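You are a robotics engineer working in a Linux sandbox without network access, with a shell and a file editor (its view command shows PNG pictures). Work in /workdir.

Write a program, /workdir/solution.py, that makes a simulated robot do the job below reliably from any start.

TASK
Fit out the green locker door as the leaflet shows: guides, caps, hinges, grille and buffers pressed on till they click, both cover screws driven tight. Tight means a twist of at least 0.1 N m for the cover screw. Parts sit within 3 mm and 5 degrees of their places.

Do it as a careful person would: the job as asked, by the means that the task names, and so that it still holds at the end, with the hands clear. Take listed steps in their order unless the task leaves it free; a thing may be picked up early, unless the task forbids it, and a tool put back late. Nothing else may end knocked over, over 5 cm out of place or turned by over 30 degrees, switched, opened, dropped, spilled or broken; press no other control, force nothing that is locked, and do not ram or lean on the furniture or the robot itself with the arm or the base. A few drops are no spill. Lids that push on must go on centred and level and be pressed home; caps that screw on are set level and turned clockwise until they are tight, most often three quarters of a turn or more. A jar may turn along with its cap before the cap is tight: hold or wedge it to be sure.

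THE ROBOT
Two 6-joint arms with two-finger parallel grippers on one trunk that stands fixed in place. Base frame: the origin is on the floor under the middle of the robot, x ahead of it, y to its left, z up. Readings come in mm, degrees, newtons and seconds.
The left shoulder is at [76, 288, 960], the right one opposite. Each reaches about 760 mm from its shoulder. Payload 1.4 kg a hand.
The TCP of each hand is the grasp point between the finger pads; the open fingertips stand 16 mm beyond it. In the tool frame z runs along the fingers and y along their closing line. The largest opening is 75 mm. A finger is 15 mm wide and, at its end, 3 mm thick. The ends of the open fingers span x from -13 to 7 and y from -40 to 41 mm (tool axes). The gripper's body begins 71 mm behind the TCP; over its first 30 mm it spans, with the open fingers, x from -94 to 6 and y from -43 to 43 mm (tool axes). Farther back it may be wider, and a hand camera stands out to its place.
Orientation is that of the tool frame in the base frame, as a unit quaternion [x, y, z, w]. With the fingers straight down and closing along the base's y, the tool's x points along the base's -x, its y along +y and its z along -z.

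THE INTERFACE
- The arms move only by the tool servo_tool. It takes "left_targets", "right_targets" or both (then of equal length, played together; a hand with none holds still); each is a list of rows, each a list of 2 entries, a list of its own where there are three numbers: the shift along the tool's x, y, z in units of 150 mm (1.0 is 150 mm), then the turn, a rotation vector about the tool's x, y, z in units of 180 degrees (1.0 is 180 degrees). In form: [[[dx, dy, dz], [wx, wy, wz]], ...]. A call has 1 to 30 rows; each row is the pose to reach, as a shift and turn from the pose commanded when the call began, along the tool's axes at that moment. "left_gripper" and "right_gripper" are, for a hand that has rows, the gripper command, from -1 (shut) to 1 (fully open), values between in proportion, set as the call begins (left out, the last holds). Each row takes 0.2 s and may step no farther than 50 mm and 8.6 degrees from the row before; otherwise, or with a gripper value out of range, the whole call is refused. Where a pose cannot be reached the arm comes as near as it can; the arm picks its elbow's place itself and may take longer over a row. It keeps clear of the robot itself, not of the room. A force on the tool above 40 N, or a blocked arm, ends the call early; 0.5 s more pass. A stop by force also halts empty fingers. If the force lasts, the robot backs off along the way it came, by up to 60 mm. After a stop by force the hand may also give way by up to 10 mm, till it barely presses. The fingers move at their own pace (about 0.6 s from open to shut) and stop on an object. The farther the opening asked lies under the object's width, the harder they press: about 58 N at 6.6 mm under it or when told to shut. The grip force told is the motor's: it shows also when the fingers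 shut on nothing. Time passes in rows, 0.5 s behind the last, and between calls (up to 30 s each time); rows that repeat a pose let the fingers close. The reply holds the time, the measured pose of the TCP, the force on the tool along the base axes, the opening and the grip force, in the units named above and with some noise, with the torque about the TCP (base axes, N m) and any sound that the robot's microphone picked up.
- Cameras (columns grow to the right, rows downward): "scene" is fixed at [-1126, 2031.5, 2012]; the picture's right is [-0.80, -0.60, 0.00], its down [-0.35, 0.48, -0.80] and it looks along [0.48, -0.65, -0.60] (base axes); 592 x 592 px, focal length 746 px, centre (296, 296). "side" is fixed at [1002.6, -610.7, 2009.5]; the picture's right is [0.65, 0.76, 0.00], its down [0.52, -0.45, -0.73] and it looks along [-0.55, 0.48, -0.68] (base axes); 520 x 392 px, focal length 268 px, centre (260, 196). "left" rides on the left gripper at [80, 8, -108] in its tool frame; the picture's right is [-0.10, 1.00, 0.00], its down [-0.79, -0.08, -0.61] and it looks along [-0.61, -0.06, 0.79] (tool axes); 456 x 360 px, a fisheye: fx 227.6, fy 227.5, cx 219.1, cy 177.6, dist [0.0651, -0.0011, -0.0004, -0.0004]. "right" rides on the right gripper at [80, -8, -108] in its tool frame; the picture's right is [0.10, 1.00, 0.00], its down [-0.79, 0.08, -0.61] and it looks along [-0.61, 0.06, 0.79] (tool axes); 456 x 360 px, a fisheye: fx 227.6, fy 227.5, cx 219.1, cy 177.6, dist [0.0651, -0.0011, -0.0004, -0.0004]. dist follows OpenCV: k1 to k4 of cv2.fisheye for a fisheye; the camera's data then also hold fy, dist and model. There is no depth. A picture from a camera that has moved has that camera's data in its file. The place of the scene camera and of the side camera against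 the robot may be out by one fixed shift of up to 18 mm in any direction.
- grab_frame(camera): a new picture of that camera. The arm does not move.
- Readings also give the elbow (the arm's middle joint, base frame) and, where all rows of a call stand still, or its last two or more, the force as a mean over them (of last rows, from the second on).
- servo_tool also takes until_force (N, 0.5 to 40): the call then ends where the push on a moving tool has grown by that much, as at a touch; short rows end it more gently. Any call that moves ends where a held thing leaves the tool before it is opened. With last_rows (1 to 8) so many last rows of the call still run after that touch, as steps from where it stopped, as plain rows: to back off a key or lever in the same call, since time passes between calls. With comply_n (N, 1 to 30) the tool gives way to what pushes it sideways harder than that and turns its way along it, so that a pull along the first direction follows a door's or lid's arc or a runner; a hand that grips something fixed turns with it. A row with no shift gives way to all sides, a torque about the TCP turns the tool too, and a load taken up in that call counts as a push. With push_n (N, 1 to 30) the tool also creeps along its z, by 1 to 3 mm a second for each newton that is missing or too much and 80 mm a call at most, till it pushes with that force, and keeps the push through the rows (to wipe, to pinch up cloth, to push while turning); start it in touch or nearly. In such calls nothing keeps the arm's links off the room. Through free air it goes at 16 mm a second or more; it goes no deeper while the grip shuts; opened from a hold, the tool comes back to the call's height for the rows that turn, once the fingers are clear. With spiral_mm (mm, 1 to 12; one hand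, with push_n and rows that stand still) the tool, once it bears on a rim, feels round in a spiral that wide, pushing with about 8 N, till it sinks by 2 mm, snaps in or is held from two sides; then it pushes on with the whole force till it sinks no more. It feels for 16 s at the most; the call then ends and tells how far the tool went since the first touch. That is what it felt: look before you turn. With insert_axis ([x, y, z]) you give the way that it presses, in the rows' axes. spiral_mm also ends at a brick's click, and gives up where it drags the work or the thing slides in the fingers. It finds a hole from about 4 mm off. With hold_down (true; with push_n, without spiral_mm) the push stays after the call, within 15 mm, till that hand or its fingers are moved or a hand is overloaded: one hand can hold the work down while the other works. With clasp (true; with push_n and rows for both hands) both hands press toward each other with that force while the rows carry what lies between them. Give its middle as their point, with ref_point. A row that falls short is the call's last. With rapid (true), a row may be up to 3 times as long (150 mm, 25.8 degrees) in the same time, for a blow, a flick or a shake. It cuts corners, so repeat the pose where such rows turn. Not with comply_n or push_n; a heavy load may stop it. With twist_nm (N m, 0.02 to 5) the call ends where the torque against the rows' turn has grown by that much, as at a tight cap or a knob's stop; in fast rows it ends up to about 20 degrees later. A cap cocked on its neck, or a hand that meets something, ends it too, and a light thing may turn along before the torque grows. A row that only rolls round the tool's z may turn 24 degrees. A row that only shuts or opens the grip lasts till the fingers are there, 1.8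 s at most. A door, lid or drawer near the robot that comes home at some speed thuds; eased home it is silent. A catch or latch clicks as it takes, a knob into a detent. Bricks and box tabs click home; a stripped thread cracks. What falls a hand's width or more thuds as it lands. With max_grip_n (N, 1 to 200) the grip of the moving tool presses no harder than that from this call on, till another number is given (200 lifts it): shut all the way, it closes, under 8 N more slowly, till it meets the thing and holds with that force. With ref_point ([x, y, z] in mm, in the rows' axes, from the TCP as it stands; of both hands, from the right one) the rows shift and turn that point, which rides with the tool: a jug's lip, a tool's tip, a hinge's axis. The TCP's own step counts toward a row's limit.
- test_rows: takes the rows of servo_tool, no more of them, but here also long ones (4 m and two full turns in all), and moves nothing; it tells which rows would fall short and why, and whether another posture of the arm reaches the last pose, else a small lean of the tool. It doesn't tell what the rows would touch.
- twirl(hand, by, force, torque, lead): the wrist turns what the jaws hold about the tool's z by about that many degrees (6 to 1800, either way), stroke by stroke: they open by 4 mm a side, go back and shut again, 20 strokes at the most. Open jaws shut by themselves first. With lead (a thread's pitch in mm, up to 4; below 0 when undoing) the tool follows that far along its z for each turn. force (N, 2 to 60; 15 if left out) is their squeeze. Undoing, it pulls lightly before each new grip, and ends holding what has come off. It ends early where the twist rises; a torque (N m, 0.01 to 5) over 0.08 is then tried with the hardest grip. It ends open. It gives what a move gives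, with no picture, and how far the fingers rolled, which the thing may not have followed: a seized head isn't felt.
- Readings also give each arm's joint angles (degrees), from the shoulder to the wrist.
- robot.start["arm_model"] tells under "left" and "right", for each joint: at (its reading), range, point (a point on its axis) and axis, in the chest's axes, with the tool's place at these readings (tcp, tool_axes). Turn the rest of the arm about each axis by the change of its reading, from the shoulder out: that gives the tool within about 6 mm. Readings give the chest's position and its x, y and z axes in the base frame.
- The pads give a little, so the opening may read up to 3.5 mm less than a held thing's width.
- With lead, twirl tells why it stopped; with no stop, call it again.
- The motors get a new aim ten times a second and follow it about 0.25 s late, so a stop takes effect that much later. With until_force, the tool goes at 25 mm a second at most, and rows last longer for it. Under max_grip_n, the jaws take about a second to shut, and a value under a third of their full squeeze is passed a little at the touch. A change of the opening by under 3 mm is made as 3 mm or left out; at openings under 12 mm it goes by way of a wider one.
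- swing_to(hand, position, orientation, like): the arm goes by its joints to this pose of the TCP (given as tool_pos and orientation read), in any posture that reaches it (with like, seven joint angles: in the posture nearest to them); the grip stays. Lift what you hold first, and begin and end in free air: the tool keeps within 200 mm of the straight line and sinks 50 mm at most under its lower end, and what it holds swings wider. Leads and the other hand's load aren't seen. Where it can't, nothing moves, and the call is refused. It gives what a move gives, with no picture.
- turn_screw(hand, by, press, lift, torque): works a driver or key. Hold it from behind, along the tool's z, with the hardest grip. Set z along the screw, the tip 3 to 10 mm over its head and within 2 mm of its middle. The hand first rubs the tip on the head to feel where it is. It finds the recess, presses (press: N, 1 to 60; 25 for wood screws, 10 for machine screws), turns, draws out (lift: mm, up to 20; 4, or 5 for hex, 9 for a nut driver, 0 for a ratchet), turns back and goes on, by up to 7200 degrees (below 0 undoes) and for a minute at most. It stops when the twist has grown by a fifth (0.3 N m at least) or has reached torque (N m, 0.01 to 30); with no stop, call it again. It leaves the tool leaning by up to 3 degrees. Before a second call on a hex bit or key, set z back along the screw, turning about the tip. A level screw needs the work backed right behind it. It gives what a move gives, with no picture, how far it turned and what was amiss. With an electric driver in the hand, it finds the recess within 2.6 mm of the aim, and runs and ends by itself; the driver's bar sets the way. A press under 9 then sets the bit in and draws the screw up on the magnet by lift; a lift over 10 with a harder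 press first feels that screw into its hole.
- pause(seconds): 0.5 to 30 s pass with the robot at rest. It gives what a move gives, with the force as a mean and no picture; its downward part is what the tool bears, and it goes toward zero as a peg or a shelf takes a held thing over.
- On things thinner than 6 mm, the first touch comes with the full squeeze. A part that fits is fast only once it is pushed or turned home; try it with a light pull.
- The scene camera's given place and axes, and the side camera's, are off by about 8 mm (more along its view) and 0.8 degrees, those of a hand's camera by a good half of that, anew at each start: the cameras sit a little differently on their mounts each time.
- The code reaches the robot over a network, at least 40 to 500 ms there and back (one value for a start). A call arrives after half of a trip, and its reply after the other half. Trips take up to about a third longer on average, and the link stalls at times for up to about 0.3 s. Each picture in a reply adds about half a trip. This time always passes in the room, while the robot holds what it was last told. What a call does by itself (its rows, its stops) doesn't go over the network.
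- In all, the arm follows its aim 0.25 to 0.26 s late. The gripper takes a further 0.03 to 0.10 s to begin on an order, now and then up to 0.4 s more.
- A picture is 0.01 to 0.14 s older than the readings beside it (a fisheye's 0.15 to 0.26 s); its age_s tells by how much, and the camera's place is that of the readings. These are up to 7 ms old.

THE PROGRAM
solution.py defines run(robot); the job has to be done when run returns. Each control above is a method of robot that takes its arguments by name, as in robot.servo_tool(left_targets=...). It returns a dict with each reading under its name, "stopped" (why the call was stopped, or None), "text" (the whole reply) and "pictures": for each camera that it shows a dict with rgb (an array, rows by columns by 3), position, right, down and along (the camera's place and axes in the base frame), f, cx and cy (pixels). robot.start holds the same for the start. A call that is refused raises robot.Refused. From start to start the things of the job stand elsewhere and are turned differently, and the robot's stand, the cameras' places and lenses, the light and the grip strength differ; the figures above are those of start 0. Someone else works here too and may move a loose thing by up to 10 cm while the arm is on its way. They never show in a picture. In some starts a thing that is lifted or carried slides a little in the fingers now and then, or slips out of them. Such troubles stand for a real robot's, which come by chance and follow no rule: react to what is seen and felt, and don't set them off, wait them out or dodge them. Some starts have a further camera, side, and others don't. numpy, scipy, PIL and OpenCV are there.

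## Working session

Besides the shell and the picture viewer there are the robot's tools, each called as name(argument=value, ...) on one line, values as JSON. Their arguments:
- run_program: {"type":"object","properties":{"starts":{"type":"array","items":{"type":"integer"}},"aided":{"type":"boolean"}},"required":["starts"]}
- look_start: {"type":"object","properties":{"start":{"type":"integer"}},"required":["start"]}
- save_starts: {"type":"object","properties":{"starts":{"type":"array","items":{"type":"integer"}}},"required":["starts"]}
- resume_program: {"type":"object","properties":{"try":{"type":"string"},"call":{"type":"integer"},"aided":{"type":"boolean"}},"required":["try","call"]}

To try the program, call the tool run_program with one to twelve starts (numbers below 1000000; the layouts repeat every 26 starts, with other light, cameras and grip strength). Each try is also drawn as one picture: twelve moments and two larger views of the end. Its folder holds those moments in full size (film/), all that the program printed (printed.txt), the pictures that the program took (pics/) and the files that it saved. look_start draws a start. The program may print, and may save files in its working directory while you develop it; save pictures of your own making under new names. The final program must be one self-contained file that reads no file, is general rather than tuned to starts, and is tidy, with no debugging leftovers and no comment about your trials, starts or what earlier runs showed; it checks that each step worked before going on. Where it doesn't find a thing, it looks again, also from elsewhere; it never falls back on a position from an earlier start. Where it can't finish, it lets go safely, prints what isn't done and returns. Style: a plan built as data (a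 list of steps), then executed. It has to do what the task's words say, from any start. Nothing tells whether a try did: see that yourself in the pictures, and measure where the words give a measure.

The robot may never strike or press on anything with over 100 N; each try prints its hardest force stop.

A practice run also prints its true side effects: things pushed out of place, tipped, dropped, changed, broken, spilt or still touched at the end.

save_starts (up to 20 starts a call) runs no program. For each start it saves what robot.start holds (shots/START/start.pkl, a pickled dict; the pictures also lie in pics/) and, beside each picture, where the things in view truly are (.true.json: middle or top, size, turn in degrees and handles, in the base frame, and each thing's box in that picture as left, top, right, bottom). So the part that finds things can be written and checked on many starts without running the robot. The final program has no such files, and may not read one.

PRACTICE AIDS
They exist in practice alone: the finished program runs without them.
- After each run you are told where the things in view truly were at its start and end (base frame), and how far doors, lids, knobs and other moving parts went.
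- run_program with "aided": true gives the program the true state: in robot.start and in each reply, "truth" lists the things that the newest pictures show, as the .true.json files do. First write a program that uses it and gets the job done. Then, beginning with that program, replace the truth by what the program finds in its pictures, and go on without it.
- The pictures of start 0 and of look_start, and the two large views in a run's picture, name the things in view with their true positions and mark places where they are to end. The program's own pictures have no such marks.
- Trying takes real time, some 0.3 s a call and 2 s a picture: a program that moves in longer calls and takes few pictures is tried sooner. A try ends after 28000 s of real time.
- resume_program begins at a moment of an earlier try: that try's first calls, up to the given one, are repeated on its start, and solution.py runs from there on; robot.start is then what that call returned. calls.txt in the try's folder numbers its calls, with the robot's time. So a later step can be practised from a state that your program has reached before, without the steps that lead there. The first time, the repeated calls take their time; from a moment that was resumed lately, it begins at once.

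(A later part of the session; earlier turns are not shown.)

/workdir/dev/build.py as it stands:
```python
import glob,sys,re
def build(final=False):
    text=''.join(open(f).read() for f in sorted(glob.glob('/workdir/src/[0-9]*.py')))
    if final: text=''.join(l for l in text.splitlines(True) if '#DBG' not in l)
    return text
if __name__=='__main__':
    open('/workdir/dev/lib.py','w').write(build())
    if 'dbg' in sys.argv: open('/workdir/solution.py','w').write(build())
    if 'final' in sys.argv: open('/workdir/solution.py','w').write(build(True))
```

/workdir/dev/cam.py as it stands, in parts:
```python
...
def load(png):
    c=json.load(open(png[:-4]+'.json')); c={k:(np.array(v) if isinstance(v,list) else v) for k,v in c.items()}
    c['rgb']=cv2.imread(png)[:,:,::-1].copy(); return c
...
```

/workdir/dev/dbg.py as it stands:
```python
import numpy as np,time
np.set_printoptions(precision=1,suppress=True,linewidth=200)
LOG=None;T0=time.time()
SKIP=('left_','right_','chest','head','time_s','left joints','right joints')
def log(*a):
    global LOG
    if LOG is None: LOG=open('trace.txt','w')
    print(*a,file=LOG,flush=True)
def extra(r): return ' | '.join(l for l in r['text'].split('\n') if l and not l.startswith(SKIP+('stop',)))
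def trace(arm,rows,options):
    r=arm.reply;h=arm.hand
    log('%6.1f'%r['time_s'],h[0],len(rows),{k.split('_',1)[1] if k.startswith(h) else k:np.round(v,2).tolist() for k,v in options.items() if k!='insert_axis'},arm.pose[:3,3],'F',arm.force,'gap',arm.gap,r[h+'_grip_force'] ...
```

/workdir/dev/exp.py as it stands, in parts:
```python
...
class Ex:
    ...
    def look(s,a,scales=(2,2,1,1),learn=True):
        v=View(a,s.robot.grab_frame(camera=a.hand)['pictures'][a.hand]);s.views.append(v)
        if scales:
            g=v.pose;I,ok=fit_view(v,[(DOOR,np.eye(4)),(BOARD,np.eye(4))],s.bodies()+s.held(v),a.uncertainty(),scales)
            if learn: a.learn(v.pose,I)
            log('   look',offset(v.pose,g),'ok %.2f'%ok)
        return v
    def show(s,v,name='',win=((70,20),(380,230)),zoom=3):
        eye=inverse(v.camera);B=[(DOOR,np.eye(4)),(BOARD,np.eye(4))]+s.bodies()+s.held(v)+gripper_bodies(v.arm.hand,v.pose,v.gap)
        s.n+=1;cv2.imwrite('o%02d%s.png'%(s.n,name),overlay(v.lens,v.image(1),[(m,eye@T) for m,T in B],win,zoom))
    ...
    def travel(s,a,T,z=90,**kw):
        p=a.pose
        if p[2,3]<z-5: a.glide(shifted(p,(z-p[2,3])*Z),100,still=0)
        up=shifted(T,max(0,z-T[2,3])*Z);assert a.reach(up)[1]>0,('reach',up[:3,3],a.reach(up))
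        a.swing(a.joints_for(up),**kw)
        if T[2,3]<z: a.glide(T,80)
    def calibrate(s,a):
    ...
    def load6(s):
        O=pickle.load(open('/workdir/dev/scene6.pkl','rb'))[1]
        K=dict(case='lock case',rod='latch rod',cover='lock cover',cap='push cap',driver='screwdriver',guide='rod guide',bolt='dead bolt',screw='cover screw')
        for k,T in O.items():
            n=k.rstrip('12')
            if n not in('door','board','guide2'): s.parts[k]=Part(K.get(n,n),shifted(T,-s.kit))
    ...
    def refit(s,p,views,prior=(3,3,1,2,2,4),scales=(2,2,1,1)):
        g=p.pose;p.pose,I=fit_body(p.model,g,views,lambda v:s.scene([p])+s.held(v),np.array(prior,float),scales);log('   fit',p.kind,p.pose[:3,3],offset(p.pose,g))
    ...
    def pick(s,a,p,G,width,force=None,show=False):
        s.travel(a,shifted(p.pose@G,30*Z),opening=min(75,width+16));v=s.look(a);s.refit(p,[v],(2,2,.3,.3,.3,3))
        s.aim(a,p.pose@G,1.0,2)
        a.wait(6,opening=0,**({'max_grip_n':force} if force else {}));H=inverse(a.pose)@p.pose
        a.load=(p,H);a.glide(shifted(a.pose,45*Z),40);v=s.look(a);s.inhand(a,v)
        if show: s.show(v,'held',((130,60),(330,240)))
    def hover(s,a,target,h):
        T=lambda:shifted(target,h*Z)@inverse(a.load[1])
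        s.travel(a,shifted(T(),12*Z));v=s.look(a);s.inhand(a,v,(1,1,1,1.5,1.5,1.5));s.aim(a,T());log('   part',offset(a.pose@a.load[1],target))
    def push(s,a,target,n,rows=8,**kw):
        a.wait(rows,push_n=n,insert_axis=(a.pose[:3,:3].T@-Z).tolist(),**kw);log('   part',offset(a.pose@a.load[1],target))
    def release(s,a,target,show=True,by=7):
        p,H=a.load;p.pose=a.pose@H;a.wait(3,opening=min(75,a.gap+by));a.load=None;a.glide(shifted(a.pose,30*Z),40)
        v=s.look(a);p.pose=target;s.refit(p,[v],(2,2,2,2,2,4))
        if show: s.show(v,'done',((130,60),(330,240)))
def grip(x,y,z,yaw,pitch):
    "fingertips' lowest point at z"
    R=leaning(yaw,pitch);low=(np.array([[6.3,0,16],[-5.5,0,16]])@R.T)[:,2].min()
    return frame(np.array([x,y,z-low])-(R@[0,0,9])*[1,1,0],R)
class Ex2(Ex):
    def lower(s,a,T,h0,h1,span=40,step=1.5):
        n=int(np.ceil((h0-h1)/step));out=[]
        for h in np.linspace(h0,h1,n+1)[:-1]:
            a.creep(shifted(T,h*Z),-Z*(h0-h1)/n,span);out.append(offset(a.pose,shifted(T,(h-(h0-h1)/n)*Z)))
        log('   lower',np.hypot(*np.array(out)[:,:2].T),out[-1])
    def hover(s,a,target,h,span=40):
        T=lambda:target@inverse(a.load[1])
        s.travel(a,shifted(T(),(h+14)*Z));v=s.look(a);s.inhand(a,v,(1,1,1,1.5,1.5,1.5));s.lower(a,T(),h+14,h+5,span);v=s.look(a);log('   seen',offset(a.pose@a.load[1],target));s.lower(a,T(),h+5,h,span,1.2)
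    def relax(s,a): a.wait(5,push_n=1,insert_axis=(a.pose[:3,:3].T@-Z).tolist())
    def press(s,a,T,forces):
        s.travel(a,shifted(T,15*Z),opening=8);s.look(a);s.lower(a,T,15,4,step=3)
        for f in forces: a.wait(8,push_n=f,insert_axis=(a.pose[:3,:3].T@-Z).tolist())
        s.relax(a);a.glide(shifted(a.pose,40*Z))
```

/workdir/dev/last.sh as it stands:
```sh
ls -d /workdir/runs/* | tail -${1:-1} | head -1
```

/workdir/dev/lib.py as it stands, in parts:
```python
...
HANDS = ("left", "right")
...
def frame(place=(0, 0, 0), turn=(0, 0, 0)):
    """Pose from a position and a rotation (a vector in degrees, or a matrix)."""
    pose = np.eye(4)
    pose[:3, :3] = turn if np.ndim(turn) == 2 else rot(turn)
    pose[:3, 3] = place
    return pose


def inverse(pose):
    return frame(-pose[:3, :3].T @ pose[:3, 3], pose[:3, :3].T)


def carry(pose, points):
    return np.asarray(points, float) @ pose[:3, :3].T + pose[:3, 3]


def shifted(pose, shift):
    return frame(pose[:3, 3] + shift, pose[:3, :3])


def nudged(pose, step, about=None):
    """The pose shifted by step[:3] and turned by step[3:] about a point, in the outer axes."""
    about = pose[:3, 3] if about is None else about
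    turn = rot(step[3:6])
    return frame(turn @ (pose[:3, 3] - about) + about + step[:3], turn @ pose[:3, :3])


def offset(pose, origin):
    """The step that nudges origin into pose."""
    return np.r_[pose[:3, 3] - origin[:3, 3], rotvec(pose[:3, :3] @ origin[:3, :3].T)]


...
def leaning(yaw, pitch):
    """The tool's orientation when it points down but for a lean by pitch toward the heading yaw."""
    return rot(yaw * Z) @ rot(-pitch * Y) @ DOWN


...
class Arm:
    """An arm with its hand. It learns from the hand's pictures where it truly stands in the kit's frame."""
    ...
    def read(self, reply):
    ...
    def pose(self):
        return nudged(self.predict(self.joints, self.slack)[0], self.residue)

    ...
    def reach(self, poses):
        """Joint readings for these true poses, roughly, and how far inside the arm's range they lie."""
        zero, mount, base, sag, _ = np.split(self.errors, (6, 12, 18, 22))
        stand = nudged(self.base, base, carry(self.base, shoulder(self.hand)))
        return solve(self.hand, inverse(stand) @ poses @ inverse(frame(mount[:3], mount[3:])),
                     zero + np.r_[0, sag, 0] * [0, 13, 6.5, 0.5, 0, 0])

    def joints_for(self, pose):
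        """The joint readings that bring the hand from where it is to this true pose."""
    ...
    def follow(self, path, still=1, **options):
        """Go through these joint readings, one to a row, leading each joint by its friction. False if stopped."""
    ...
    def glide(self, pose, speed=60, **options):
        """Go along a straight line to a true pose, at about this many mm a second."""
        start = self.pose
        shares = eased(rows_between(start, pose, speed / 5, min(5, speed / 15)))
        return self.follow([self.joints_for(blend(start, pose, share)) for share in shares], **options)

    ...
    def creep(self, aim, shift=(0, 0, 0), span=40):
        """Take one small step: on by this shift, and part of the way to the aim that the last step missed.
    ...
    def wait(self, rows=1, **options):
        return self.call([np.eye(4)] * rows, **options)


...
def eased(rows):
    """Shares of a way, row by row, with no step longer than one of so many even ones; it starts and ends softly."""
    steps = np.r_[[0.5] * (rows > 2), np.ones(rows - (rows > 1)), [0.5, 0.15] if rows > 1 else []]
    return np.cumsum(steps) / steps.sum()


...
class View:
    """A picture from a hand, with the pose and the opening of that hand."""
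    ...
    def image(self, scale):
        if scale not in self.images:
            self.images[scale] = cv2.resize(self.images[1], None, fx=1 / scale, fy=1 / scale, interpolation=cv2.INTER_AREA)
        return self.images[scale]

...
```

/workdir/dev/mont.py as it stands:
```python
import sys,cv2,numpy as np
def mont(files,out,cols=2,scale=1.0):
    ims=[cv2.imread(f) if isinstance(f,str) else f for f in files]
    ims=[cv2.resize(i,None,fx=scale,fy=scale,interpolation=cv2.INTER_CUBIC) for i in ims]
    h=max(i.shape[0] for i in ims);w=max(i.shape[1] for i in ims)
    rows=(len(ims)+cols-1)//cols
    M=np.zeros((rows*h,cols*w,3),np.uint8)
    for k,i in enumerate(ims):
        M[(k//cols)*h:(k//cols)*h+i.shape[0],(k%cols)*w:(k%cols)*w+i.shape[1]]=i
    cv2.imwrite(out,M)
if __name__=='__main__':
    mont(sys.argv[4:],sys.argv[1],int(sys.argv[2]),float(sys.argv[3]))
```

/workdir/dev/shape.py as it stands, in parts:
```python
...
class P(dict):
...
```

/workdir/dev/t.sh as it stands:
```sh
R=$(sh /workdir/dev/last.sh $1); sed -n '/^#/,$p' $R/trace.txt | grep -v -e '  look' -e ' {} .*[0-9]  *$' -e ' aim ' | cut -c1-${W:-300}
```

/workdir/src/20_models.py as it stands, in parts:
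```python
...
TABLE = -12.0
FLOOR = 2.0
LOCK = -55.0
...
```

run_program(starts=[9], aided=true)

```text
start 9: the program crashed; ended at 188 s after 116 calls; force stops 0; side effects: none; picture: runs/017_start9/film.png
truly, at the start (base frame, mm): lock case middle [345.0, 225.0, 757.0], turned -90.0 degrees; latch follower middle [420.0, 205.0, 766.0], turned -90.0 degrees; profile barrel middle [490.0, 205.0, 765.0], turned -90.0 degrees; dead bolt middle [652.0, 257.0, 747.0], turned -4.0 degrees; flat latch rod middle [490.0, 325.0, 766.0], turned 0.0 degrees; flat latch rod middle [490.0, 375.0, 766.0], turned 0.0 degrees; green lock cover middle [390.0, -355.0, 768.0], turned 0.0 degrees; door stiffener middle [323.0, -20.0, 760.0], turned -90.0 degrees; rod guide middle [578.0, 420.0, 754.0], turned 113.0 degrees; door buffer middle [600.0, -245.0, 759.0], turned 110.0 degrees; clip-on hinge middle [443.0, -230.0, 765.0], turned -15.0 degrees; cover screw middle [315.0, -285.0, 756.0], turned 149.0 degrees; rod guide middle [469.0, 287.0, 760.0], turned -122.0 degrees; push cap middle [547.0, -301.0, 761.0], turned -173.0 degrees; door buffer middle [621.0, -177.0, 759.0], turned 29.0 degrees; clip-on hinge middle [529.0, -358.0, 765.0], turned 62.0 degrees
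truly, at the end (base frame, mm): lock case middle [345.0, 225.0, 757.0], turned -90.0 degrees; latch follower middle [420.0, 205.0, 766.0], turned -90.0 degrees; profile barrel middle [490.0, 205.0, 765.0], turned -90.0 degrees; dead bolt middle [652.0, 257.0, 747.0], turned -4.0 degrees; flat latch rod middle [490.0, 325.0, 766.0], turned 0.0 degrees; flat latch rod middle [490.0, 375.0, 766.0], turned 0.0 degrees; green lock cover middle [430.0, -20.0, 772.0], turned 90.0 degrees; door stiffener middle [508.0, -20.0, 763.0], turned -90.0 degrees; rod guide middle [578.0, 420.0, 754.0], turned 113.0 degrees; push cap middle [693.0, -69.0, 748.0], turned -135.0 degrees; door buffer middle [601.0, -244.0, 759.0], turned 64.0 degrees; clip-on hinge middle [443.0, -230.0, 765.0], turned -15.0 degrees; cover screw middle [315.0, -284.0, 756.0], turned 101.0 degrees; rod guide middle [469.0, 287.0, 760.0], turned -122.0 degrees; push cap middle [507.0, -162.0, 767.0], turned -175.0 degrees; door buffer middle [622.0, -176.0, 759.0], turned 50.0 degrees
Traceback (most recent call last):
  File "solution.py", line 27, in run
    e.pick(a,p,G,11,show=True);e.hover(a,target,5,10);e.push(a,target,3);e.relax(a);p.pose=a.pose@a.load[1];e.release(a,p.pose)
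    ~~~~~~^^^^^^^^^^^^^^^^^^^^
  File "/workdir/dev/exp.py", line 59, in pick
    s.travel(a,shifted(p.pose@G,30*Z),opening=min(75,width+16));v=s.look(a);s.refit(p,[v],(2,2,.3,.3,.3,3))
    ~~~~~~~~^^^^^^^^^^^^^^^^^^^^^^^^^^^^^^^^^^^^^^^^^^^^^^^^^^^
  File "/workdir/dev/exp.py", line 28, in travel
    up=shifted(T,max(0,z-T[2,3])*Z);assert a.reach(up)[1]>0,('reach',up[:3,3],a.reach(up))
                                           ^^^^^^^^^^^^^^^^
AssertionError: ('reach', array([  26.5, -277.3,   90. ]), (array([ -2.1,  84.3, -76.3,  23. ,   4.7,  -8.9]), np.float64(-37.50529210986281)))
```

```bash
cd /workdir && W=420 sh dev/t.sh | grep -v -e "'gripper': [-0-9.]*} .* 0\.[0-9]  *$"; R=$(sh dev/last.sh); cd dev; python mont.py ../v/a.png 5 0.5 $R/o*.png
```

```text
# grille
FAILED Traceback (most recent call last):
  File "solution.py", line 9, in run
    log('#',name);e.pick(a,P[name],G,w)
                  ~~~~~~^^^^^^^^^^^^^^^
  File "/workdir/dev/exp.py", line 59, in pick
    s.travel(a,shifted(p.pose@G,30*Z),opening=min(75,width+16));v=s.look(a);s.refit(p,[v],(2,2,.3,.3,.3,3))
    ~~~~~~~~^^^^^^^^^^^^^^^^^^^^^^^^^^^^^^^^^^^^^^^^^^^^^^^^^^^
  File "/workdir/dev/exp.py", line 28, in travel
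    up=shifted(T,max(0,z-T[2,3])*Z);assert a.reach(up)[1]>0,('reach',up[:3,3],a.reach(up))
                                           ^^^^^^^^^^^^^^^^
AssertionError: ('reach', array([ 128.8, -331.9,   90. ]), (array([ -5.8,  76.4, -77.4, -15. ,  -5.4, -21.5]), np.float64(-2.249332087732796)))

# stiffener
   fit stiffener [-162.5    0.1   -0.2] [-0.5  0.1 -0.2  0.2  0.1 -0.1]
  36.4 r 6 {'gripper': -1.0} [-162.8  -31.9   19.2] F [2.8 5.1 2.2] gap 39.1 50.4  
   inhand [-0.4 -0.1 -3.  -1.2 -3.2  0.9] [0.1 1.9 0.7 0.5 0.4 0.1]
   inhand [-1.  -0.1 -5.   1.1  5.3 -0.6] [0.1 0.9 0.5 0.3 0.2 0.1]
   lower [1.6 0.5 2.5 3.5 1.8 1.7] [ 1.5  0.9  2.2  0.7  3.8 -0.1]
   seen [-0.4  1.4 22.9  0.8  3.9  0. ]
   lower [1.8 0.5 0.7 0.5 0.8] [ 0.5  0.6 -0.3  0.4  3.8  0.4]
  59.7 r 8 {'push_n': 5} [ 22.7 -31.5  39. ] F [7.9 4.2 8. ] gap 25.5 50.3  
   part [-0.9  0.1  9.6 -0.   3.6  0.4]
  71.1 r 8 {'push_n': 8, 'spiral_mm': 4} [ 26.9 -30.2  32.5] F [-4.7 -3.3  1.7] gap 25.5 51.4 stopped in row 8 (right hand): it sank and bears again, or is held from two sides; the commanded pose is now t the right tool went since the first touch: [1.5, 0.7, -7.1]
   part [ 2.9  0.2  1.9 -2.4  4.8 -0.2]
  72.8 r 5 {'push_n': 1} [ 26.8 -30.1  32.5] F [7.4 5.1 5.1] gap 25.5 51.3  
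   fit stiffener [25.   1.2  1.1] [ 3.   1.2 -0.9  2.7 -2.2 -0.5]
# cap1
   fit push cap [  62.3 -281.4   -0. ] [ 0.1 -0.5 -0.   0.   0.   0.2]
  91.3 r 6 {'gripper': -1.0} [  60.6 -280.9   23.5] F [ 1.2 -0.6  2. ] gap 15.0 50.8  
   inhand [ 1.1  1.3 -1.6  0.1 -0.1  1.1] [0.7 0.3 0.9 1.1 1.1 1.8]
   inhand [ 0.1  0.1 -0.2  0.2  0.3  0.3] [0.5 0.2 0.6 1.  0.9 1.3]
   lower [0.8 0.5 0.5 0.2 0.3 0.5] [ 0.5 -0.1  0.4  0.2  0.5  0. ]
   seen [ 0.1 -0.4 20.7  0.2  0.4 -0. ]
   lower [0.6 0.4 0.8 1.  0.5] [ 0.4  0.2 -0.3  0.2  0.3  0.1]
 113.7 r 8 {'push_n': 6} [  20.3 -142.2   29.7] F [ 0.  -0.3  9.4] gap 15.0 50.7  
   part [1.2 0.6 0.6 0.3 0.2 0.1]
 116.0 r 8 {'push_n': 12} [  19.9 -142.5   27.6] F [-3.  -0.2 14.1] gap 15.0 50.9  heard: snap
   part [ 0.7  0.3 -1.5  0.2  0.4  0.1]
 118.4 r 8 {'push_n': 18} [  19.4 -142.3   26.8] F [-0.8 -1.  21. ] gap 15.0 51.2  
   part [ 0.2  0.5 -2.3  0.2  0.5  0.1]
 120.7 r 8 {'push_n': 25} [  19.2 -142.4   25.8] F [-4.7 -1.7 26.4] gap 15.0 51.1  
   part [-0.   0.4 -3.3  0.1  0.6  0.1]
 122.4 r 5 {'push_n': 1} [  20.1 -142.1   28.9] F [-0.7 -0.3  2.4] gap 15.0 50.9  
   fit push cap [  23.3 -139.8    4.3] [ 1.3  2.2  0.5 -0.2 -0.1  2.2]
# cover
   fit lock cover [ -96.  -335.    -0.2] [-1.   0.  -0.2  0.   0.3 -0.1]
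 139.1 r 6 {'gripper': -1.0} [ -98.6 -334.3   32. ] F [ 3.6 -0.2  3.3] gap 55.7 50.5  
   inhand [ 0.3  0.6  0.  -0.4 -0.1 -0. ] [0.1 0.1 0.1 0.3 0.1 0. ]
   lower [1.  0.6 0.6 0.5] [ 0.1  0.4  0.2  0.2  0.3 -0.1]
   inhand [-0.3  0.2  0.1  0.1  0.7  0.1] [0.1 0.1 0.1 0.1 0.3 0. ]
   lower [0.8 2.6 1.9 0.6 0.4 1.5] [1.1 1.  1.9 0.4 0.3 0.2]
   seen [ 1.1  0.9 10.8  0.4  0.3  0.2]
   lower [0.4 0.4 0.2 0.3 0.2] [-0.2  0.   0.1  0.2  0.5 -0. ]
 171.5 r 8 {'push_n': 5} [-55.4  -3.7  34.7] F [-5.7 -4.9  6.3] gap 55.7 51.3  
   part [-0.8 -0.6  0.7 -0.1  0.6 -0.1]
 173.2 r 5 {'push_n': 1} [-55.1  -3.7  34.6] F [-0.8 -0.9  3.7] gap 55.7 50.9  
   fit lock cover [-55.7  -0.8   3.7] [-0.7 -0.8  1.7 -0.3  0.4 -0. ]
# screw
   fit cover screw [   5.4 -273.1    0.9] [-0.   0.7 -0.4 -0.3 -3.1  1.9]
foot [-0.9  0.2 -0.3] 168.8787440861814 [  20.4 -276.1    5.7]
(np.float64(-36.957799199369504), np.float64(348.8787440861814), -33, 0)
```

View /workdir/v/a.png

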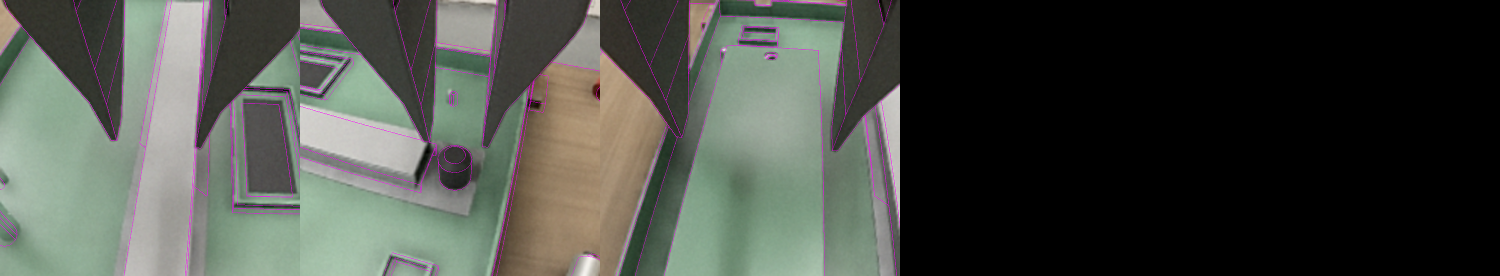

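```bash
cd /workdir
sed -i 's/^FLOOR = 2.0/FLOOR = 2.8/' src/20_models.py; (cd dev; python build.py); tail -5 runs/017_start9/calls.txt | cut -c1-100; cat > solution.py <<'E'
import sys,traceback; sys.path.insert(0,'/workdir/dev')
from exp import *
def run(robot):
    s0=pickle.load(open('/workdir/shots/9/start.pkl','rb'));robot.start['pictures']={h:robot.grab_frame(camera=h)['pictures'][h] for h in HANDS}
    e=Ex2(robot,(485,-20,752));e.load6();P=e.parts;L,R=e.arms.values();a=R;F=FLOOR
    P['stiffener'].pose=frame((22,0,F));P['cap1'].pose=frame((22,-142,F+2));P['cover'].pose=frame((-55,0,F+.5))
    a.glide(shifted(a.pose,60*Z));e.calibrate(R)
    tilt=nudged(frame((77+1.2,0,F),(0,0,180)),np.array([0,0,0,0,-15,0]),np.array([61,0,F]))
    try:
        name='grille';log('#',name);e.pick(a,P[name],grip(0,0,9,-90,25),34);e.hover(a,tilt,6,50);e.push(a,tilt,3)
        e.relax(a);e.release(a,frame((77,0,F),(0,0,180)));e.press(a,grip(77,0,18,25,30),(8,14,20));v=e.look(a);e.refit(P[name],[v]);e.show(v,'',((130,60),(330,240)))
    except Exception as r: log('FAILED',traceback.format_exc());a.load=None
    log('# screw');p=P['screw2'];e.travel(a,frame(p.middle+[-10,0,45],leaning(0,20)));v=e.look(a);e.refit(p,[v],(2,2,.5,5,5,15))
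    def G(pitch):
        foot=-p.pose[:3,2];yaw=np.degrees(np.arctan2(foot[1],foot[0]));head=carry(p.pose,(0,0,16))
        T=grip(0,0,1,yaw+180,pitch);return inverse(p.pose)@shifted(T,(head-carry(T,(0,0,10)))*[1,1,0])
    lay=shifted(p.pose,[-150,-60,0]);e.pick(a,p,G(5),11);e.hover(a,lay,3,10);e.push(a,lay,2);e.relax(a);e.release(a,lay)
    g=G(-34);spin=max(range(0,360,10),key=lambda s:a.reach(frame((-55,-68,31),(0,0,s))@g)[1]);target=frame((-55,-68,31),(0,0,spin))
    e.pick(a,p,g,11,show=True);e.hover(a,target,7,10);e.push(a,target,3);e.relax(a);p.pose=a.pose@a.load[1];e.release(a,p.pose)
    T=grip(-55,-68,carry(p.pose,(0,0,12))[2],20,0);e.travel(a,shifted(T,15*Z),opening=20);e.look(a);e.lower(a,T,15,0,step=3)
    for k in range(2):
        r=robot.twirl(hand='right',by=720,force=15,lead=1.0,torque=0.2);a.read(r);log('twirl',a.pose[:3,3],dbg.extra(r),r['stopped'],r['time_s']);v=e.look(a);e.show(v,'',((130,60),(330,240)))
    log(list(r))
E
```

```text
112 179.0 s servo_tool
113 183.2 s servo_tool
114 185.1 s servo_tool
115 185.3 s grab_frame
116 187.4 s servo_tool
```

resume_program(try="017_start9", call=116, aided=true)

```text
start 9: the program ran to its end; ended at 432 s after 132 calls; force stops 0; side effects: ld screw1 is still touched; ld cover is still touched; picture: runs/018_start9/film.png
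truly, at the start (base frame, mm): lock case middle [345.0, 225.0, 757.0], turned -90.0 degrees; latch follower middle [420.0, 205.0, 766.0], turned -90.0 degrees; profile barrel middle [490.0, 205.0, 765.0], turned -90.0 degrees; dead bolt middle [652.0, 257.0, 747.0], turned -4.0 degrees; flat latch rod middle [490.0, 325.0, 766.0], turned 0.0 degrees; flat latch rod middle [490.0, 375.0, 766.0], turned 0.0 degrees; green lock cover middle [390.0, -355.0, 768.0], turned 0.0 degrees; door stiffener middle [323.0, -20.0, 760.0], turned -90.0 degrees; rod guide middle [578.0, 420.0, 754.0], turned 113.0 degrees; door buffer middle [600.0, -245.0, 759.0], turned 110.0 degrees; clip-on hinge middle [443.0, -230.0, 765.0], turned -15.0 degrees; cover screw middle [315.0, -285.0, 756.0], turned 149.0 degrees; rod guide middle [469.0, 287.0, 760.0], turned -122.0 degrees; push cap middle [547.0, -301.0, 761.0], turned -173.0 degrees; door buffer middle [621.0, -177.0, 759.0], turned 29.0 degrees; clip-on hinge middle [529.0, -358.0, 765.0], turned 62.0 degrees
truly, at the end (base frame, mm): lock case middle [345.0, 225.0, 757.0], turned -90.0 degrees; latch follower middle [420.0, 205.0, 766.0], turned -90.0 degrees; profile barrel middle [490.0, 205.0, 765.0], turned -90.0 degrees; dead bolt middle [652.0, 257.0, 747.0], turned -4.0 degrees; flat latch rod middle [491.0, 325.0, 766.0], turned 0.0 degrees; flat latch rod middle [491.0, 375.0, 766.0], turned 0.0 degrees; green lock cover middle [437.0, -20.0, 772.0], turned 84.0 degrees; door stiffener middle [508.0, -19.0, 763.0], turned -90.0 degrees; rod guide middle [578.0, 420.0, 754.0], turned 113.0 degrees; push cap middle [693.0, -69.0, 748.0], turned -135.0 degrees; door buffer middle [601.0, -243.0, 759.0], turned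 64.0 degrees; clip-on hinge middle [443.0, -230.0, 765.0], turned -15.0 degrees; cover screw middle [315.0, -284.0, 756.0], turned 101.0 degrees; rod guide middle [469.0, 287.0, 760.0], turned -121.0 degrees; push cap middle [508.0, -162.0, 767.0], turned -174.0 degrees; door buffer middle [622.0, -176.0, 759.0], turned 50.0 degrees
```

```bash
cd /workdir && W=420 sh dev/t.sh | grep -v -e "'gripper': [-0-9.]*} .* 0\.[0-9]  *$"; R=$(sh dev/last.sh); cd dev; python mont.py ../v/a.png 4 0.55 $R/o*.png
```

```text
# grille
   fit grille [ 133.  -335.5    0.2] [ 2.  -2.5  0.3 -0.1 -0.1 -0.2]
 224.6 r 6 {'gripper': -1.0} [ 129.3 -333.2   24.8] F [5.4 1.1 3.2] gap 35.0 51.1  
   inhand [-2.7  1.5  3.1  0.6  2.7  0.5] [0.2 0.1 0.2 0.4 0.3 0.1]
   inhand [ 0.  -2.3  0.8  0.6 -0.1  0. ] [0.  0.3 0.2 0.2 0.3 0.1]
   lower [0.7 1.  0.7 0.9 0.9 0.3] [-0.1  0.2  0.5  0.8 -0.3  0.2]
   seen [-0.8  1.6 10.7  0.8 -0.2  0.3]
   lower [0.8 0.5 0.3 0.3 0.2] [-0.   0.2  0.7  0.8 -0.2  0. ]
 250.0 r 8 {'push_n': 3} [72.   0.4 32.8] F [-6.8 -4.1  5.7] gap 35.0 50.7  
   part [-0.   0.2  5.7  0.8 -0.1  0. ]
 251.7 r 5 {'push_n': 1} [72.1  0.2 32.6] F [-3.8 -1.2  3.8] gap 35.0 51.3  
   fit grille [75.8 -1.2  9.4] [-1.2 -1.2  6.6  4.9 -1.5 -0.3]
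   lower [0.9 1.2 0.1 0.4] [0.4 0.2 1.1 0.  0.2 0.1]
 270.2 r 8 {'push_n': 8} [73.7 -1.4 38.4] F [-10.8  -6.3  10.3] gap 7.8 0.0  
 272.6 r 8 {'push_n': 14} [73.5 -1.5 37.4] F [ 0.5 -0.6 16.8] gap 7.8 0.1  
 274.9 r 8 {'push_n': 20} [73.4 -1.6 35.8] F [-11.8  -7.1  19.9] gap 7.8 0.1  
 276.6 r 5 {'push_n': 1} [74.  -1.3 39.2] F [6.5 3.8 2.8] gap 7.8 0.1  
   fit grille [72.   0.1 11.6] [-3.8  1.3  2.2  1.3  1.3  2.1]
# screw
   fit cover screw [   7.3 -273.5    0.8] [ 1.9  0.3 -0.5 -0.8 -4.2  2.4]
   fit cover screw [   6.8 -273.7    0.8] [-0.5 -0.2 -0.  -0.  -0.  -0.3]
 298.0 r 6 {'gripper': -1.0} [  21.  -276.3   18.6] F [-8.4  0.2  6.3] gap 9.4 51.4  
   inhand [ 0.1 -0.6  0.4 -0.2 -0.2  0.2] [0.9 0.4 1.3 2.9 2.9 2.6]
   inhand [ 0.1 -0.3 -0.1 -0.   0.1 -0.1] [0.6 0.3 0.8 1.5 1.5 1.5]
   lower [1.8 1.2 1.1 1.4 0.2 0.3] [-0.3  0.1 -0.1  0.  -0.9  0.1]
   seen [-0.2  0.1  7.  -0.2 -1.1  0.1]
   lower [1.1 0.4 0.1 0.2 0.2] [ 0.2  0.   0.1 -0.1 -0.9  0.1]
 320.7 r 8 {'push_n': 2} [-128.4 -335.3   18. ] F [-3.2  0.7  4.7] gap 9.4 50.7  
   part [ 0.6 -0.1 -0.4 -0.1 -1.   0.1]
 322.4 r 5 {'push_n': 1} [-128.4 -335.3   18. ] F [-3.6  0.1  4.6] gap 9.4 50.6  
   fit cover screw [-142.8 -332.9    0.3] [-0.2  0.5 -0.5  0.1 -0.1 -0.5]
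   fit cover screw [-142.9 -332.5    0.3] [-0.1  0.5  0.  -0.  -0.   1.6]
 340.3 r 6 {'gripper': -1.0} [-123.5 -336.2   18.3] F [-1.7  0.3  6.1] gap 9.4 51.2  
   inhand [-0.7 -0.9  0.2  0.1 -0.2  1.1] [0.3 0.3 1.9 2.8 2.6 1.9]
   inhand [-0.8  0.1 -0.1  0.1  1.1  0.1] [0.3 0.9 0.4 1.4 1.1 1.5]
   lower [0.9 0.2 0.1 1.3 0.3 0.2] [-0.1  0.1 -0.2  0.1  0.5  1.4]
   seen [-0.8 -0.1 11.7  0.1  0.5  1.4]
   lower [0.2 0.4 0.5 0.1 0.3] [0.3 0.  0.3 0.1 0.2 1.6]
 364.5 r 8 {'push_n': 3} [-57.9 -78.1  53.6] F [-0.1 -1.3  7.8] gap 9.4 50.8  
   part [-0.5 -0.2 -2.6  0.   0.2  1.6]
 366.2 r 5 {'push_n': 1} [-58.  -78.   53.5] F [-1.4 -0.3  2.8] gap 9.4 50.5  
   fit cover screw [-54.9 -68.7  28.1] [ 0.7 -0.6 -0.2 -0.1  0.1  1. ]
   lower [0.7 0.6 0.5 0.5 0.3] [-0.2  0.2  0.1 -0.1 -0.6  0. ]
twirl [-50.9 -68.   53.6] fingers rolled: 93.0 | strokes: 5 the arm has no room for the strokes 407.1
twirl [-52.6 -69.6  53.7] fingers rolled: 3.0 | strokes: 3 the arm has no room for the strokes 431.9
['stopped', 'text', 'time_s', 'left_tool_pos', 'left_orientation', 'left_contact_force', 'left_ft_torque', 'left_finger_gap', 'left_grip_force', 'left_joint angles', 'left_elbow', 'right_tool_pos', 'right_orientation', 'right_contact_force', 'right_ft_torque', 'right_finger_gap', 'right_grip_force', 'right_joint angles', 'right_elbow', 'chest position', 'chest axes', 'head pan, tilt', 'fingers rolled', 'strokes', 'tr
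```

View /workdir/v/a.png

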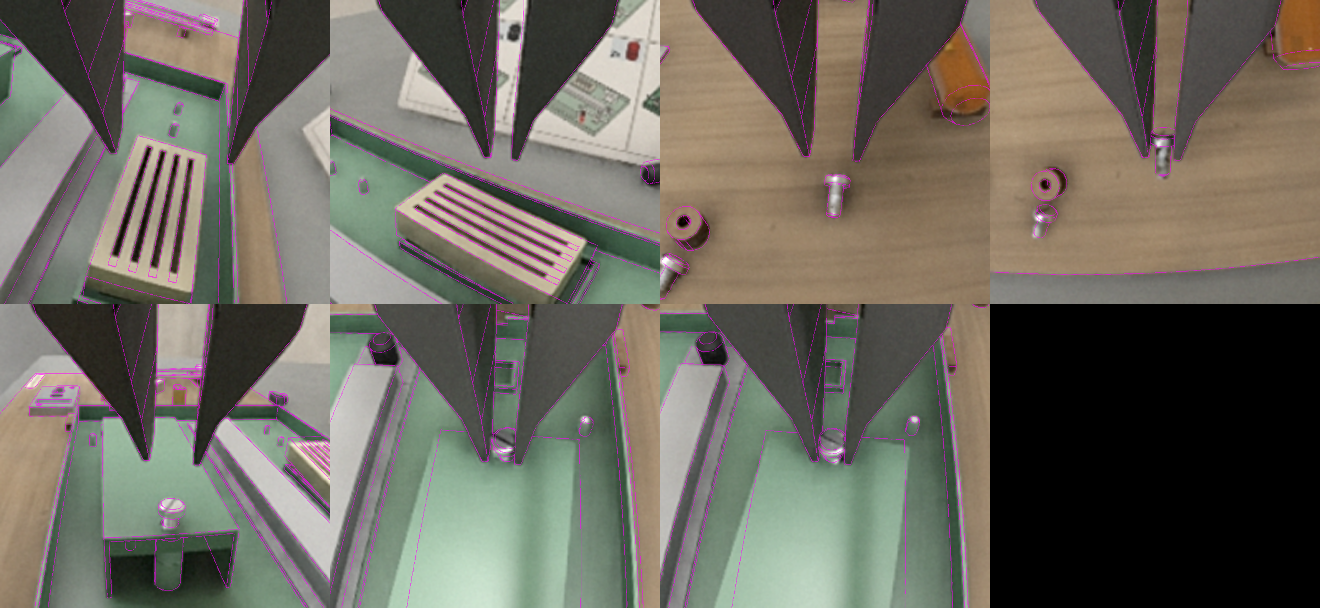

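```bash
cd /workdir && R=$(sh dev/last.sh); ls $R/pics | grep png | tr '\n' ' '; python - <<'E'
import cv2,glob,numpy as np,sys
sys.path.insert(0,'dev');from mont import mont
R=sorted(glob.glob('runs/*'))[-1];F=sorted(glob.glob(R+'/pics/*_right.png'))
def crop(f,u0,v0,w=150,h=150,z=3.3): 
    im=cv2.imread(f)[v0:v0+h,u0:u0+w][::-1,::-1];im=(255*(im/255.)**.8).astype(np.uint8);return cv2.resize(im,None,fx=z,fy=z,interpolation=cv2.INTER_CUBIC)
print(len(F))
mont([crop(F[8],150,50),crop(F[9],150,50),crop(F[-4],165,50)],'v/a.png',3)
E
```

```text
143_left.png 144_right.png 148_right.png 150_right.png 153_right.png 155_right.png 157_right.png 161_right.png 165_right.png 170_right.png 178_right.png 189_right.png 193_right.png 204_right.png 209_right.png 213_right.png 219_right.png 223_right.png 230_right.png 241_right.png 246_right.png 251_right.png 255_right.png 263_right.png 273_right.png 278_right.png 286_right.png 289_right.png 27
```

View /workdir/v/a.png

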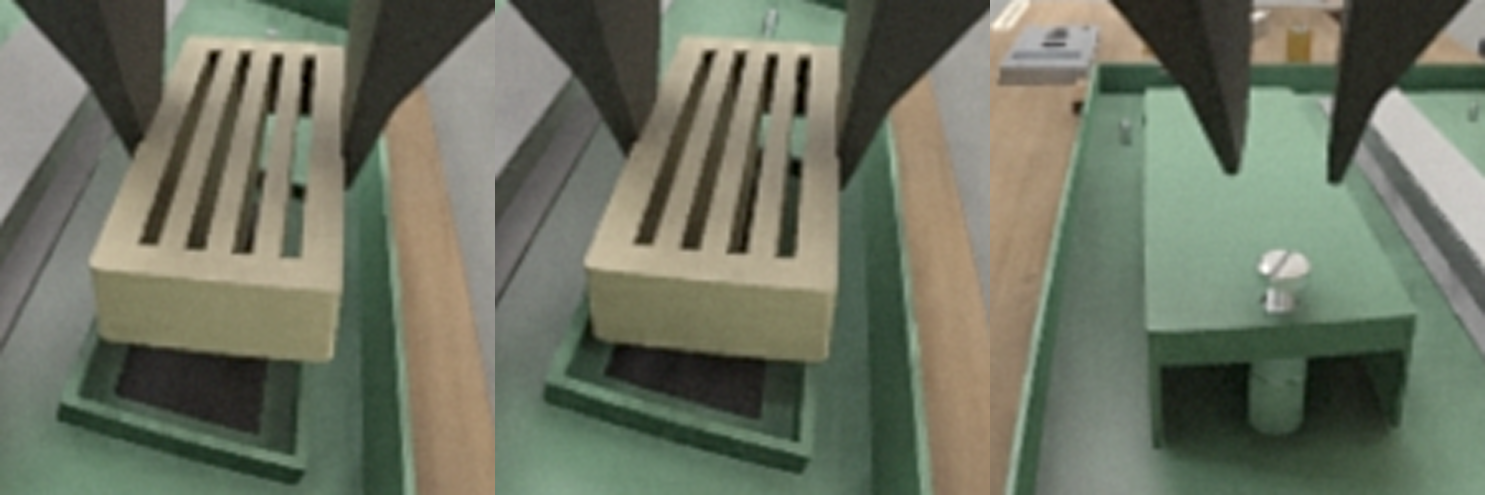

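```bash
cd /workdir
grep -n "grille" -r runs/*/pics/*.json shots/*/pics/*.true.json 2>/dev/null | head -2 | cut -c1-200; sed -n 1,200p dev/refine.py | cut -c1-220 | head -50; sed -n 70,72p dev/shape.py; sed -n '140,148p' runs/018_start9/calls.txt | cut -c1-60;  tail -22 runs/018_start9/calls.txt | tr '\n' ';'
```

```text
import os
os.environ['OMP_NUM_THREADS']=os.environ['OPENBLAS_NUM_THREADS']='1'
from shape import *
np.set_printoptions(precision=2,suppress=True,linewidth=170)
def tiles_of(d,members):
    a,b=d.borders(members); rim,step=RIM*d.fine,TILE*d.fine
    inner=np.s_[rim:rim+d.tiles[1]*step,rim:rim+d.tiles[0]*step]
    e=(np.maximum(a[inner],b[inner])>0).reshape(d.tiles[1],step,d.tiles[0],step).sum((1,3))
    return np.nonzero(e>=2*d.fine)
def refine(lens,views,x,prior,step,local,rounds=3,fine=2,scale=1,blur=.68,centre=None,gain=1.2):
    """views: list of (img, fn(x)->bodies, members, window, names of params that matter)"""
    names=list(x); centre=centre or dict(x)
    for it in range(rounds):
        H=np.diag([prior[n]**-2. for n in names]); g=np.array([(x[n]-centre[n])/prior[n]**2 for n in names]); tot=0;cnt=0
        global JOB; JOB=(lens,views,x,step,fine,scale,blur)
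        import multiprocessing as mp
        with mp.get_context('fork').Pool(2) as pool: out=pool.map(one,range(len(views)),1)
        for o in out:
            if o is None: continue
            own,JJ,Jr,t,c=o;idx=[names.index(n) for n in own];tot+=t;cnt+=c
            H[np.ix_(idx,idx)]+=JJ; g[idx]+=Jr
        dx=-np.linalg.solve(H,g)*gain
        for n,v in zip(names,dx): x[n]+=float(np.clip(v,-6*step[n]*scale,6*step[n]*scale))
        print('round',it,'logvar %.3f'%(tot/cnt),'step %.2f'%np.abs(dx).max(),flush=True)
    return dict(zip(names,np.sqrt(np.diag(np.linalg.inv(H)))))

def one(k):
    lens,views,x,step,fine,scale,blur=JOB
    img,fn,members,win,own=views[k]
    img=level(img,scale)
    d=Drawing(lens,fn(x),win,scale,fine); ch=tiles_of(d,members)
    if not len(ch[0]): return None
    r=d.paint(img,ch,blur)[-1].reshape(len(ch[0]),-1)
    var=(r**2).mean(1)+6; w=1/np.sqrt(8*var)[:,None]
    J=[]
    for n in own:
        rr=[]
        for s in(1,-1):
            y=dict(x);y[n]+=s*step[n]*scale
            rr.append(Drawing(lens,fn(y),win,scale,fine).paint(img,ch,blur)[-1].reshape(len(ch[0]),-1))
        J.append(((rr[0]-rr[1])*w).ravel()/(2*step[n]*scale))
    J=np.array(J,float)
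    return own,J@J.T,J@(r*w).ravel(),np.log(var).sum(),len(var)
def grille(p):
    return Model(box(span(p.w),span(p.l),(0,p.h),'cream'),*[box((x*p.s-p.sw,x*p.s+p.sw),span(p.sl),(10,p.h+.2),'black') for x in(-1.5,-.5,.5,1.5)])
D['grille']=(grille,P(w=16,l=40,h=16,s=6,sw=1.2,sl=32))
140 236.3 s grab_frame
141 237.7 s servo_tool
142 238.6 s servo_tool
143 239.6 s servo_tool
144 240.6 s servo_tool
145 241.5 s servo_tool
146 242.4 s servo_tool
147 242.6 s grab_frame
148 243.9 s servo_tool
227 359.4 s servo_tool;228 360.3 s servo_tool;229 361.2 s servo_tool;230 362.2 s servo_tool;231 364.5 s servo_tool;232 366.2 s servo_tool;233 367.7 s servo_tool;234 369.9 s servo_tool;235 370.1 s grab_frame;236 371.4 s servo_tool;237 374.9 s servo_tool;238 376.4 s servo_tool;239 376.6 s grab_frame;240 377.9 s servo_tool;241 378.8 s servo_tool;242 379.7 s servo_tool;243 380.7 s servo_tool;244 381.6 s servo_tool;245 407.1 s twirl;246 407.4 s grab_frame;247 431.9 s twirl;248 432.1 s grab_frame;
```

```bash
cd /workdir && python - <<'E'
p='dev/exp.py';s=open(p).read()
s=s.replace("v=View(a,s.robot.grab_frame(camera=a.hand)['pictures'][a.hand]);s.views.append(v)","r=s.robot.grab_frame(camera=a.hand);s.truth=r.get('truth',[]);v=View(a,r['pictures'][a.hand]);s.views.append(v)")
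s+='''
    def true(s,word): return [(np.array(t['centre'])-s.kit,t['size'],t['yaw'],t['tilt']) for t in s.truth if word in t['name']]
    def dump(s): pickle.dump([(v.arm.hand,v.pose,v.gap,v.arm.mount,v.image(1).astype(np.uint8)) for v in s.views],open('views.pkl','wb'))
    def resume(s):
        pass
'''
open(p,'w').write(s)
p='dev/dbg.py';s=open(p).read()
s=s.replace("'F',arm.force,","'F',arm.force,'Mz',r[h+'_ft_torque'][2],")
open(p,'w').write(s)
E
cat > solution.py <<'E'
import sys,traceback; sys.path.insert(0,'/workdir/dev')
from exp import *
def run(robot):
    robot.start['pictures']={h:robot.grab_frame(camera=h)['pictures'][h] for h in HANDS}
    e=Ex2(robot,(485,-20,752));e.load6();P=e.parts;L,R=e.arms.values();a=R;F=FLOOR
    P['stiffener'].pose=frame((22,0,F));P['cap1'].pose=frame((22,-142,F+2));P['cover'].pose=frame((-55,0,F+.5));P['grille'].pose=frame((74,0,8));p=P['screw2'];p.pose=frame((-55,-68,28.4))
    a.glide(shifted(a.pose,60*Z));e.calibrate(R);log('# views')
    for pos,yaw,pitch in(((70,-20,50),90,30),((70,-30,50),25,30),((70,-40,60),-20,35),((50,-10,45),60,40)):
        e.travel(a,frame(pos,leaning(yaw,pitch)),opening=75);e.look(a);log(e.true('grille'))
    S=lambda yaw,z=38.5:grip(-55,-68,z,yaw,0)
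    e.travel(a,shifted(S(100),15*Z),opening=20);v=e.look(a);e.refit(p,[v]);log(e.true('screw'));e.lower(a,S(100),15,0,step=3)
    for k in range(16):
        a.wait(6,opening=0,max_grip_n=20 if k<14 else 200)
        ok=a.follow([a.joints_for(S(100-150*s)) for s in eased(20)],twist_nm=0.15);log('stroke',k,ok,offset(a.pose,S(-50)))
        a.wait(3,opening=20);v=e.look(a);e.refit(p,[v],(1,1,1,1,1,.1));log(e.true('screw')[:1],e.true('cover')[:1])
        if k%4==3: e.show(v,'',((170,90),(290,210)))
        y=np.degrees(np.arctan2(*(-a.pose[:3,0])[1::-1]));a.follow([a.joints_for(S(y+(100-y)*s)) for s in eased(20)]);a.creep(S(100));log('back',offset(a.pose,S(100))[:3])
    a.glide(shifted(a.pose,40*Z));e.dump()
E
```

```text
(no output)
```

resume_program(try="018_start9", call=235, aided=true)

```text
start 9: the program ran to its end; ended at 714 s after 134 calls; force stops 0; side effects: none; picture: runs/019_start9/film.png
truly, at the start (base frame, mm): lock case middle [345.0, 225.0, 757.0], turned -90.0 degrees; latch follower middle [420.0, 205.0, 766.0], turned -90.0 degrees; profile barrel middle [490.0, 205.0, 765.0], turned -90.0 degrees; dead bolt middle [652.0, 257.0, 747.0], turned -4.0 degrees; flat latch rod middle [490.0, 325.0, 766.0], turned 0.0 degrees; flat latch rod middle [490.0, 375.0, 766.0], turned 0.0 degrees; green lock cover middle [390.0, -355.0, 768.0], turned 0.0 degrees; door stiffener middle [323.0, -20.0, 760.0], turned -90.0 degrees; rod guide middle [578.0, 420.0, 754.0], turned 113.0 degrees; door buffer middle [600.0, -245.0, 759.0], turned 110.0 degrees; clip-on hinge middle [443.0, -230.0, 765.0], turned -15.0 degrees; cover screw middle [315.0, -285.0, 756.0], turned 149.0 degrees; rod guide middle [469.0, 287.0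, 760.0], turned -122.0 degrees; push cap middle [547.0, -301.0, 761.0], turned -173.0 degrees; door buffer middle [621.0, -177.0, 759.0], turned 29.0 degrees; clip-on hinge middle [529.0, -358.0, 765.0], turned 62.0 degrees
truly, at the end (base frame, mm): lock case middle [345.0, 225.0, 757.0], turned -90.0 degrees; latch follower middle [420.0, 205.0, 766.0], turned -90.0 degrees; profile barrel middle [490.0, 205.0, 765.0], turned -90.0 degrees; dead bolt middle [652.0, 257.0, 747.0], turned -4.0 degrees; flat latch rod middle [490.0, 325.0, 766.0], turned 0.0 degrees; flat latch rod middle [490.0, 375.0, 766.0], turned 0.0 degrees; green lock cover middle [439.0, -20.0, 772.0], turned 81.0 degrees; door stiffener middle [508.0, -19.0, 763.0], turned -90.0 degrees; rod guide middle [578.0, 420.0, 754.0], turned 113.0 degrees; push cap middle [693.0, -69.0, 748.0], turned -135.0 degrees; door buffer middle [601.0, -243.0, 759.0], turned 64.0 degrees; clip-on hinge middle [443.0, -230.0, 765.0], turned -15.0 degrees; cover screw middle [315.0, -284.0, 756.0], turned 101.0 degrees; rod guide middle [469.0, 287.0, 760.0], turned -122.0 degrees; push cap middle [507.0, -162.0, 767.0], turned -174.0 degrees; door buffer middle [622.0, -176.0, 759.0], turned 50.0 degrees
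```

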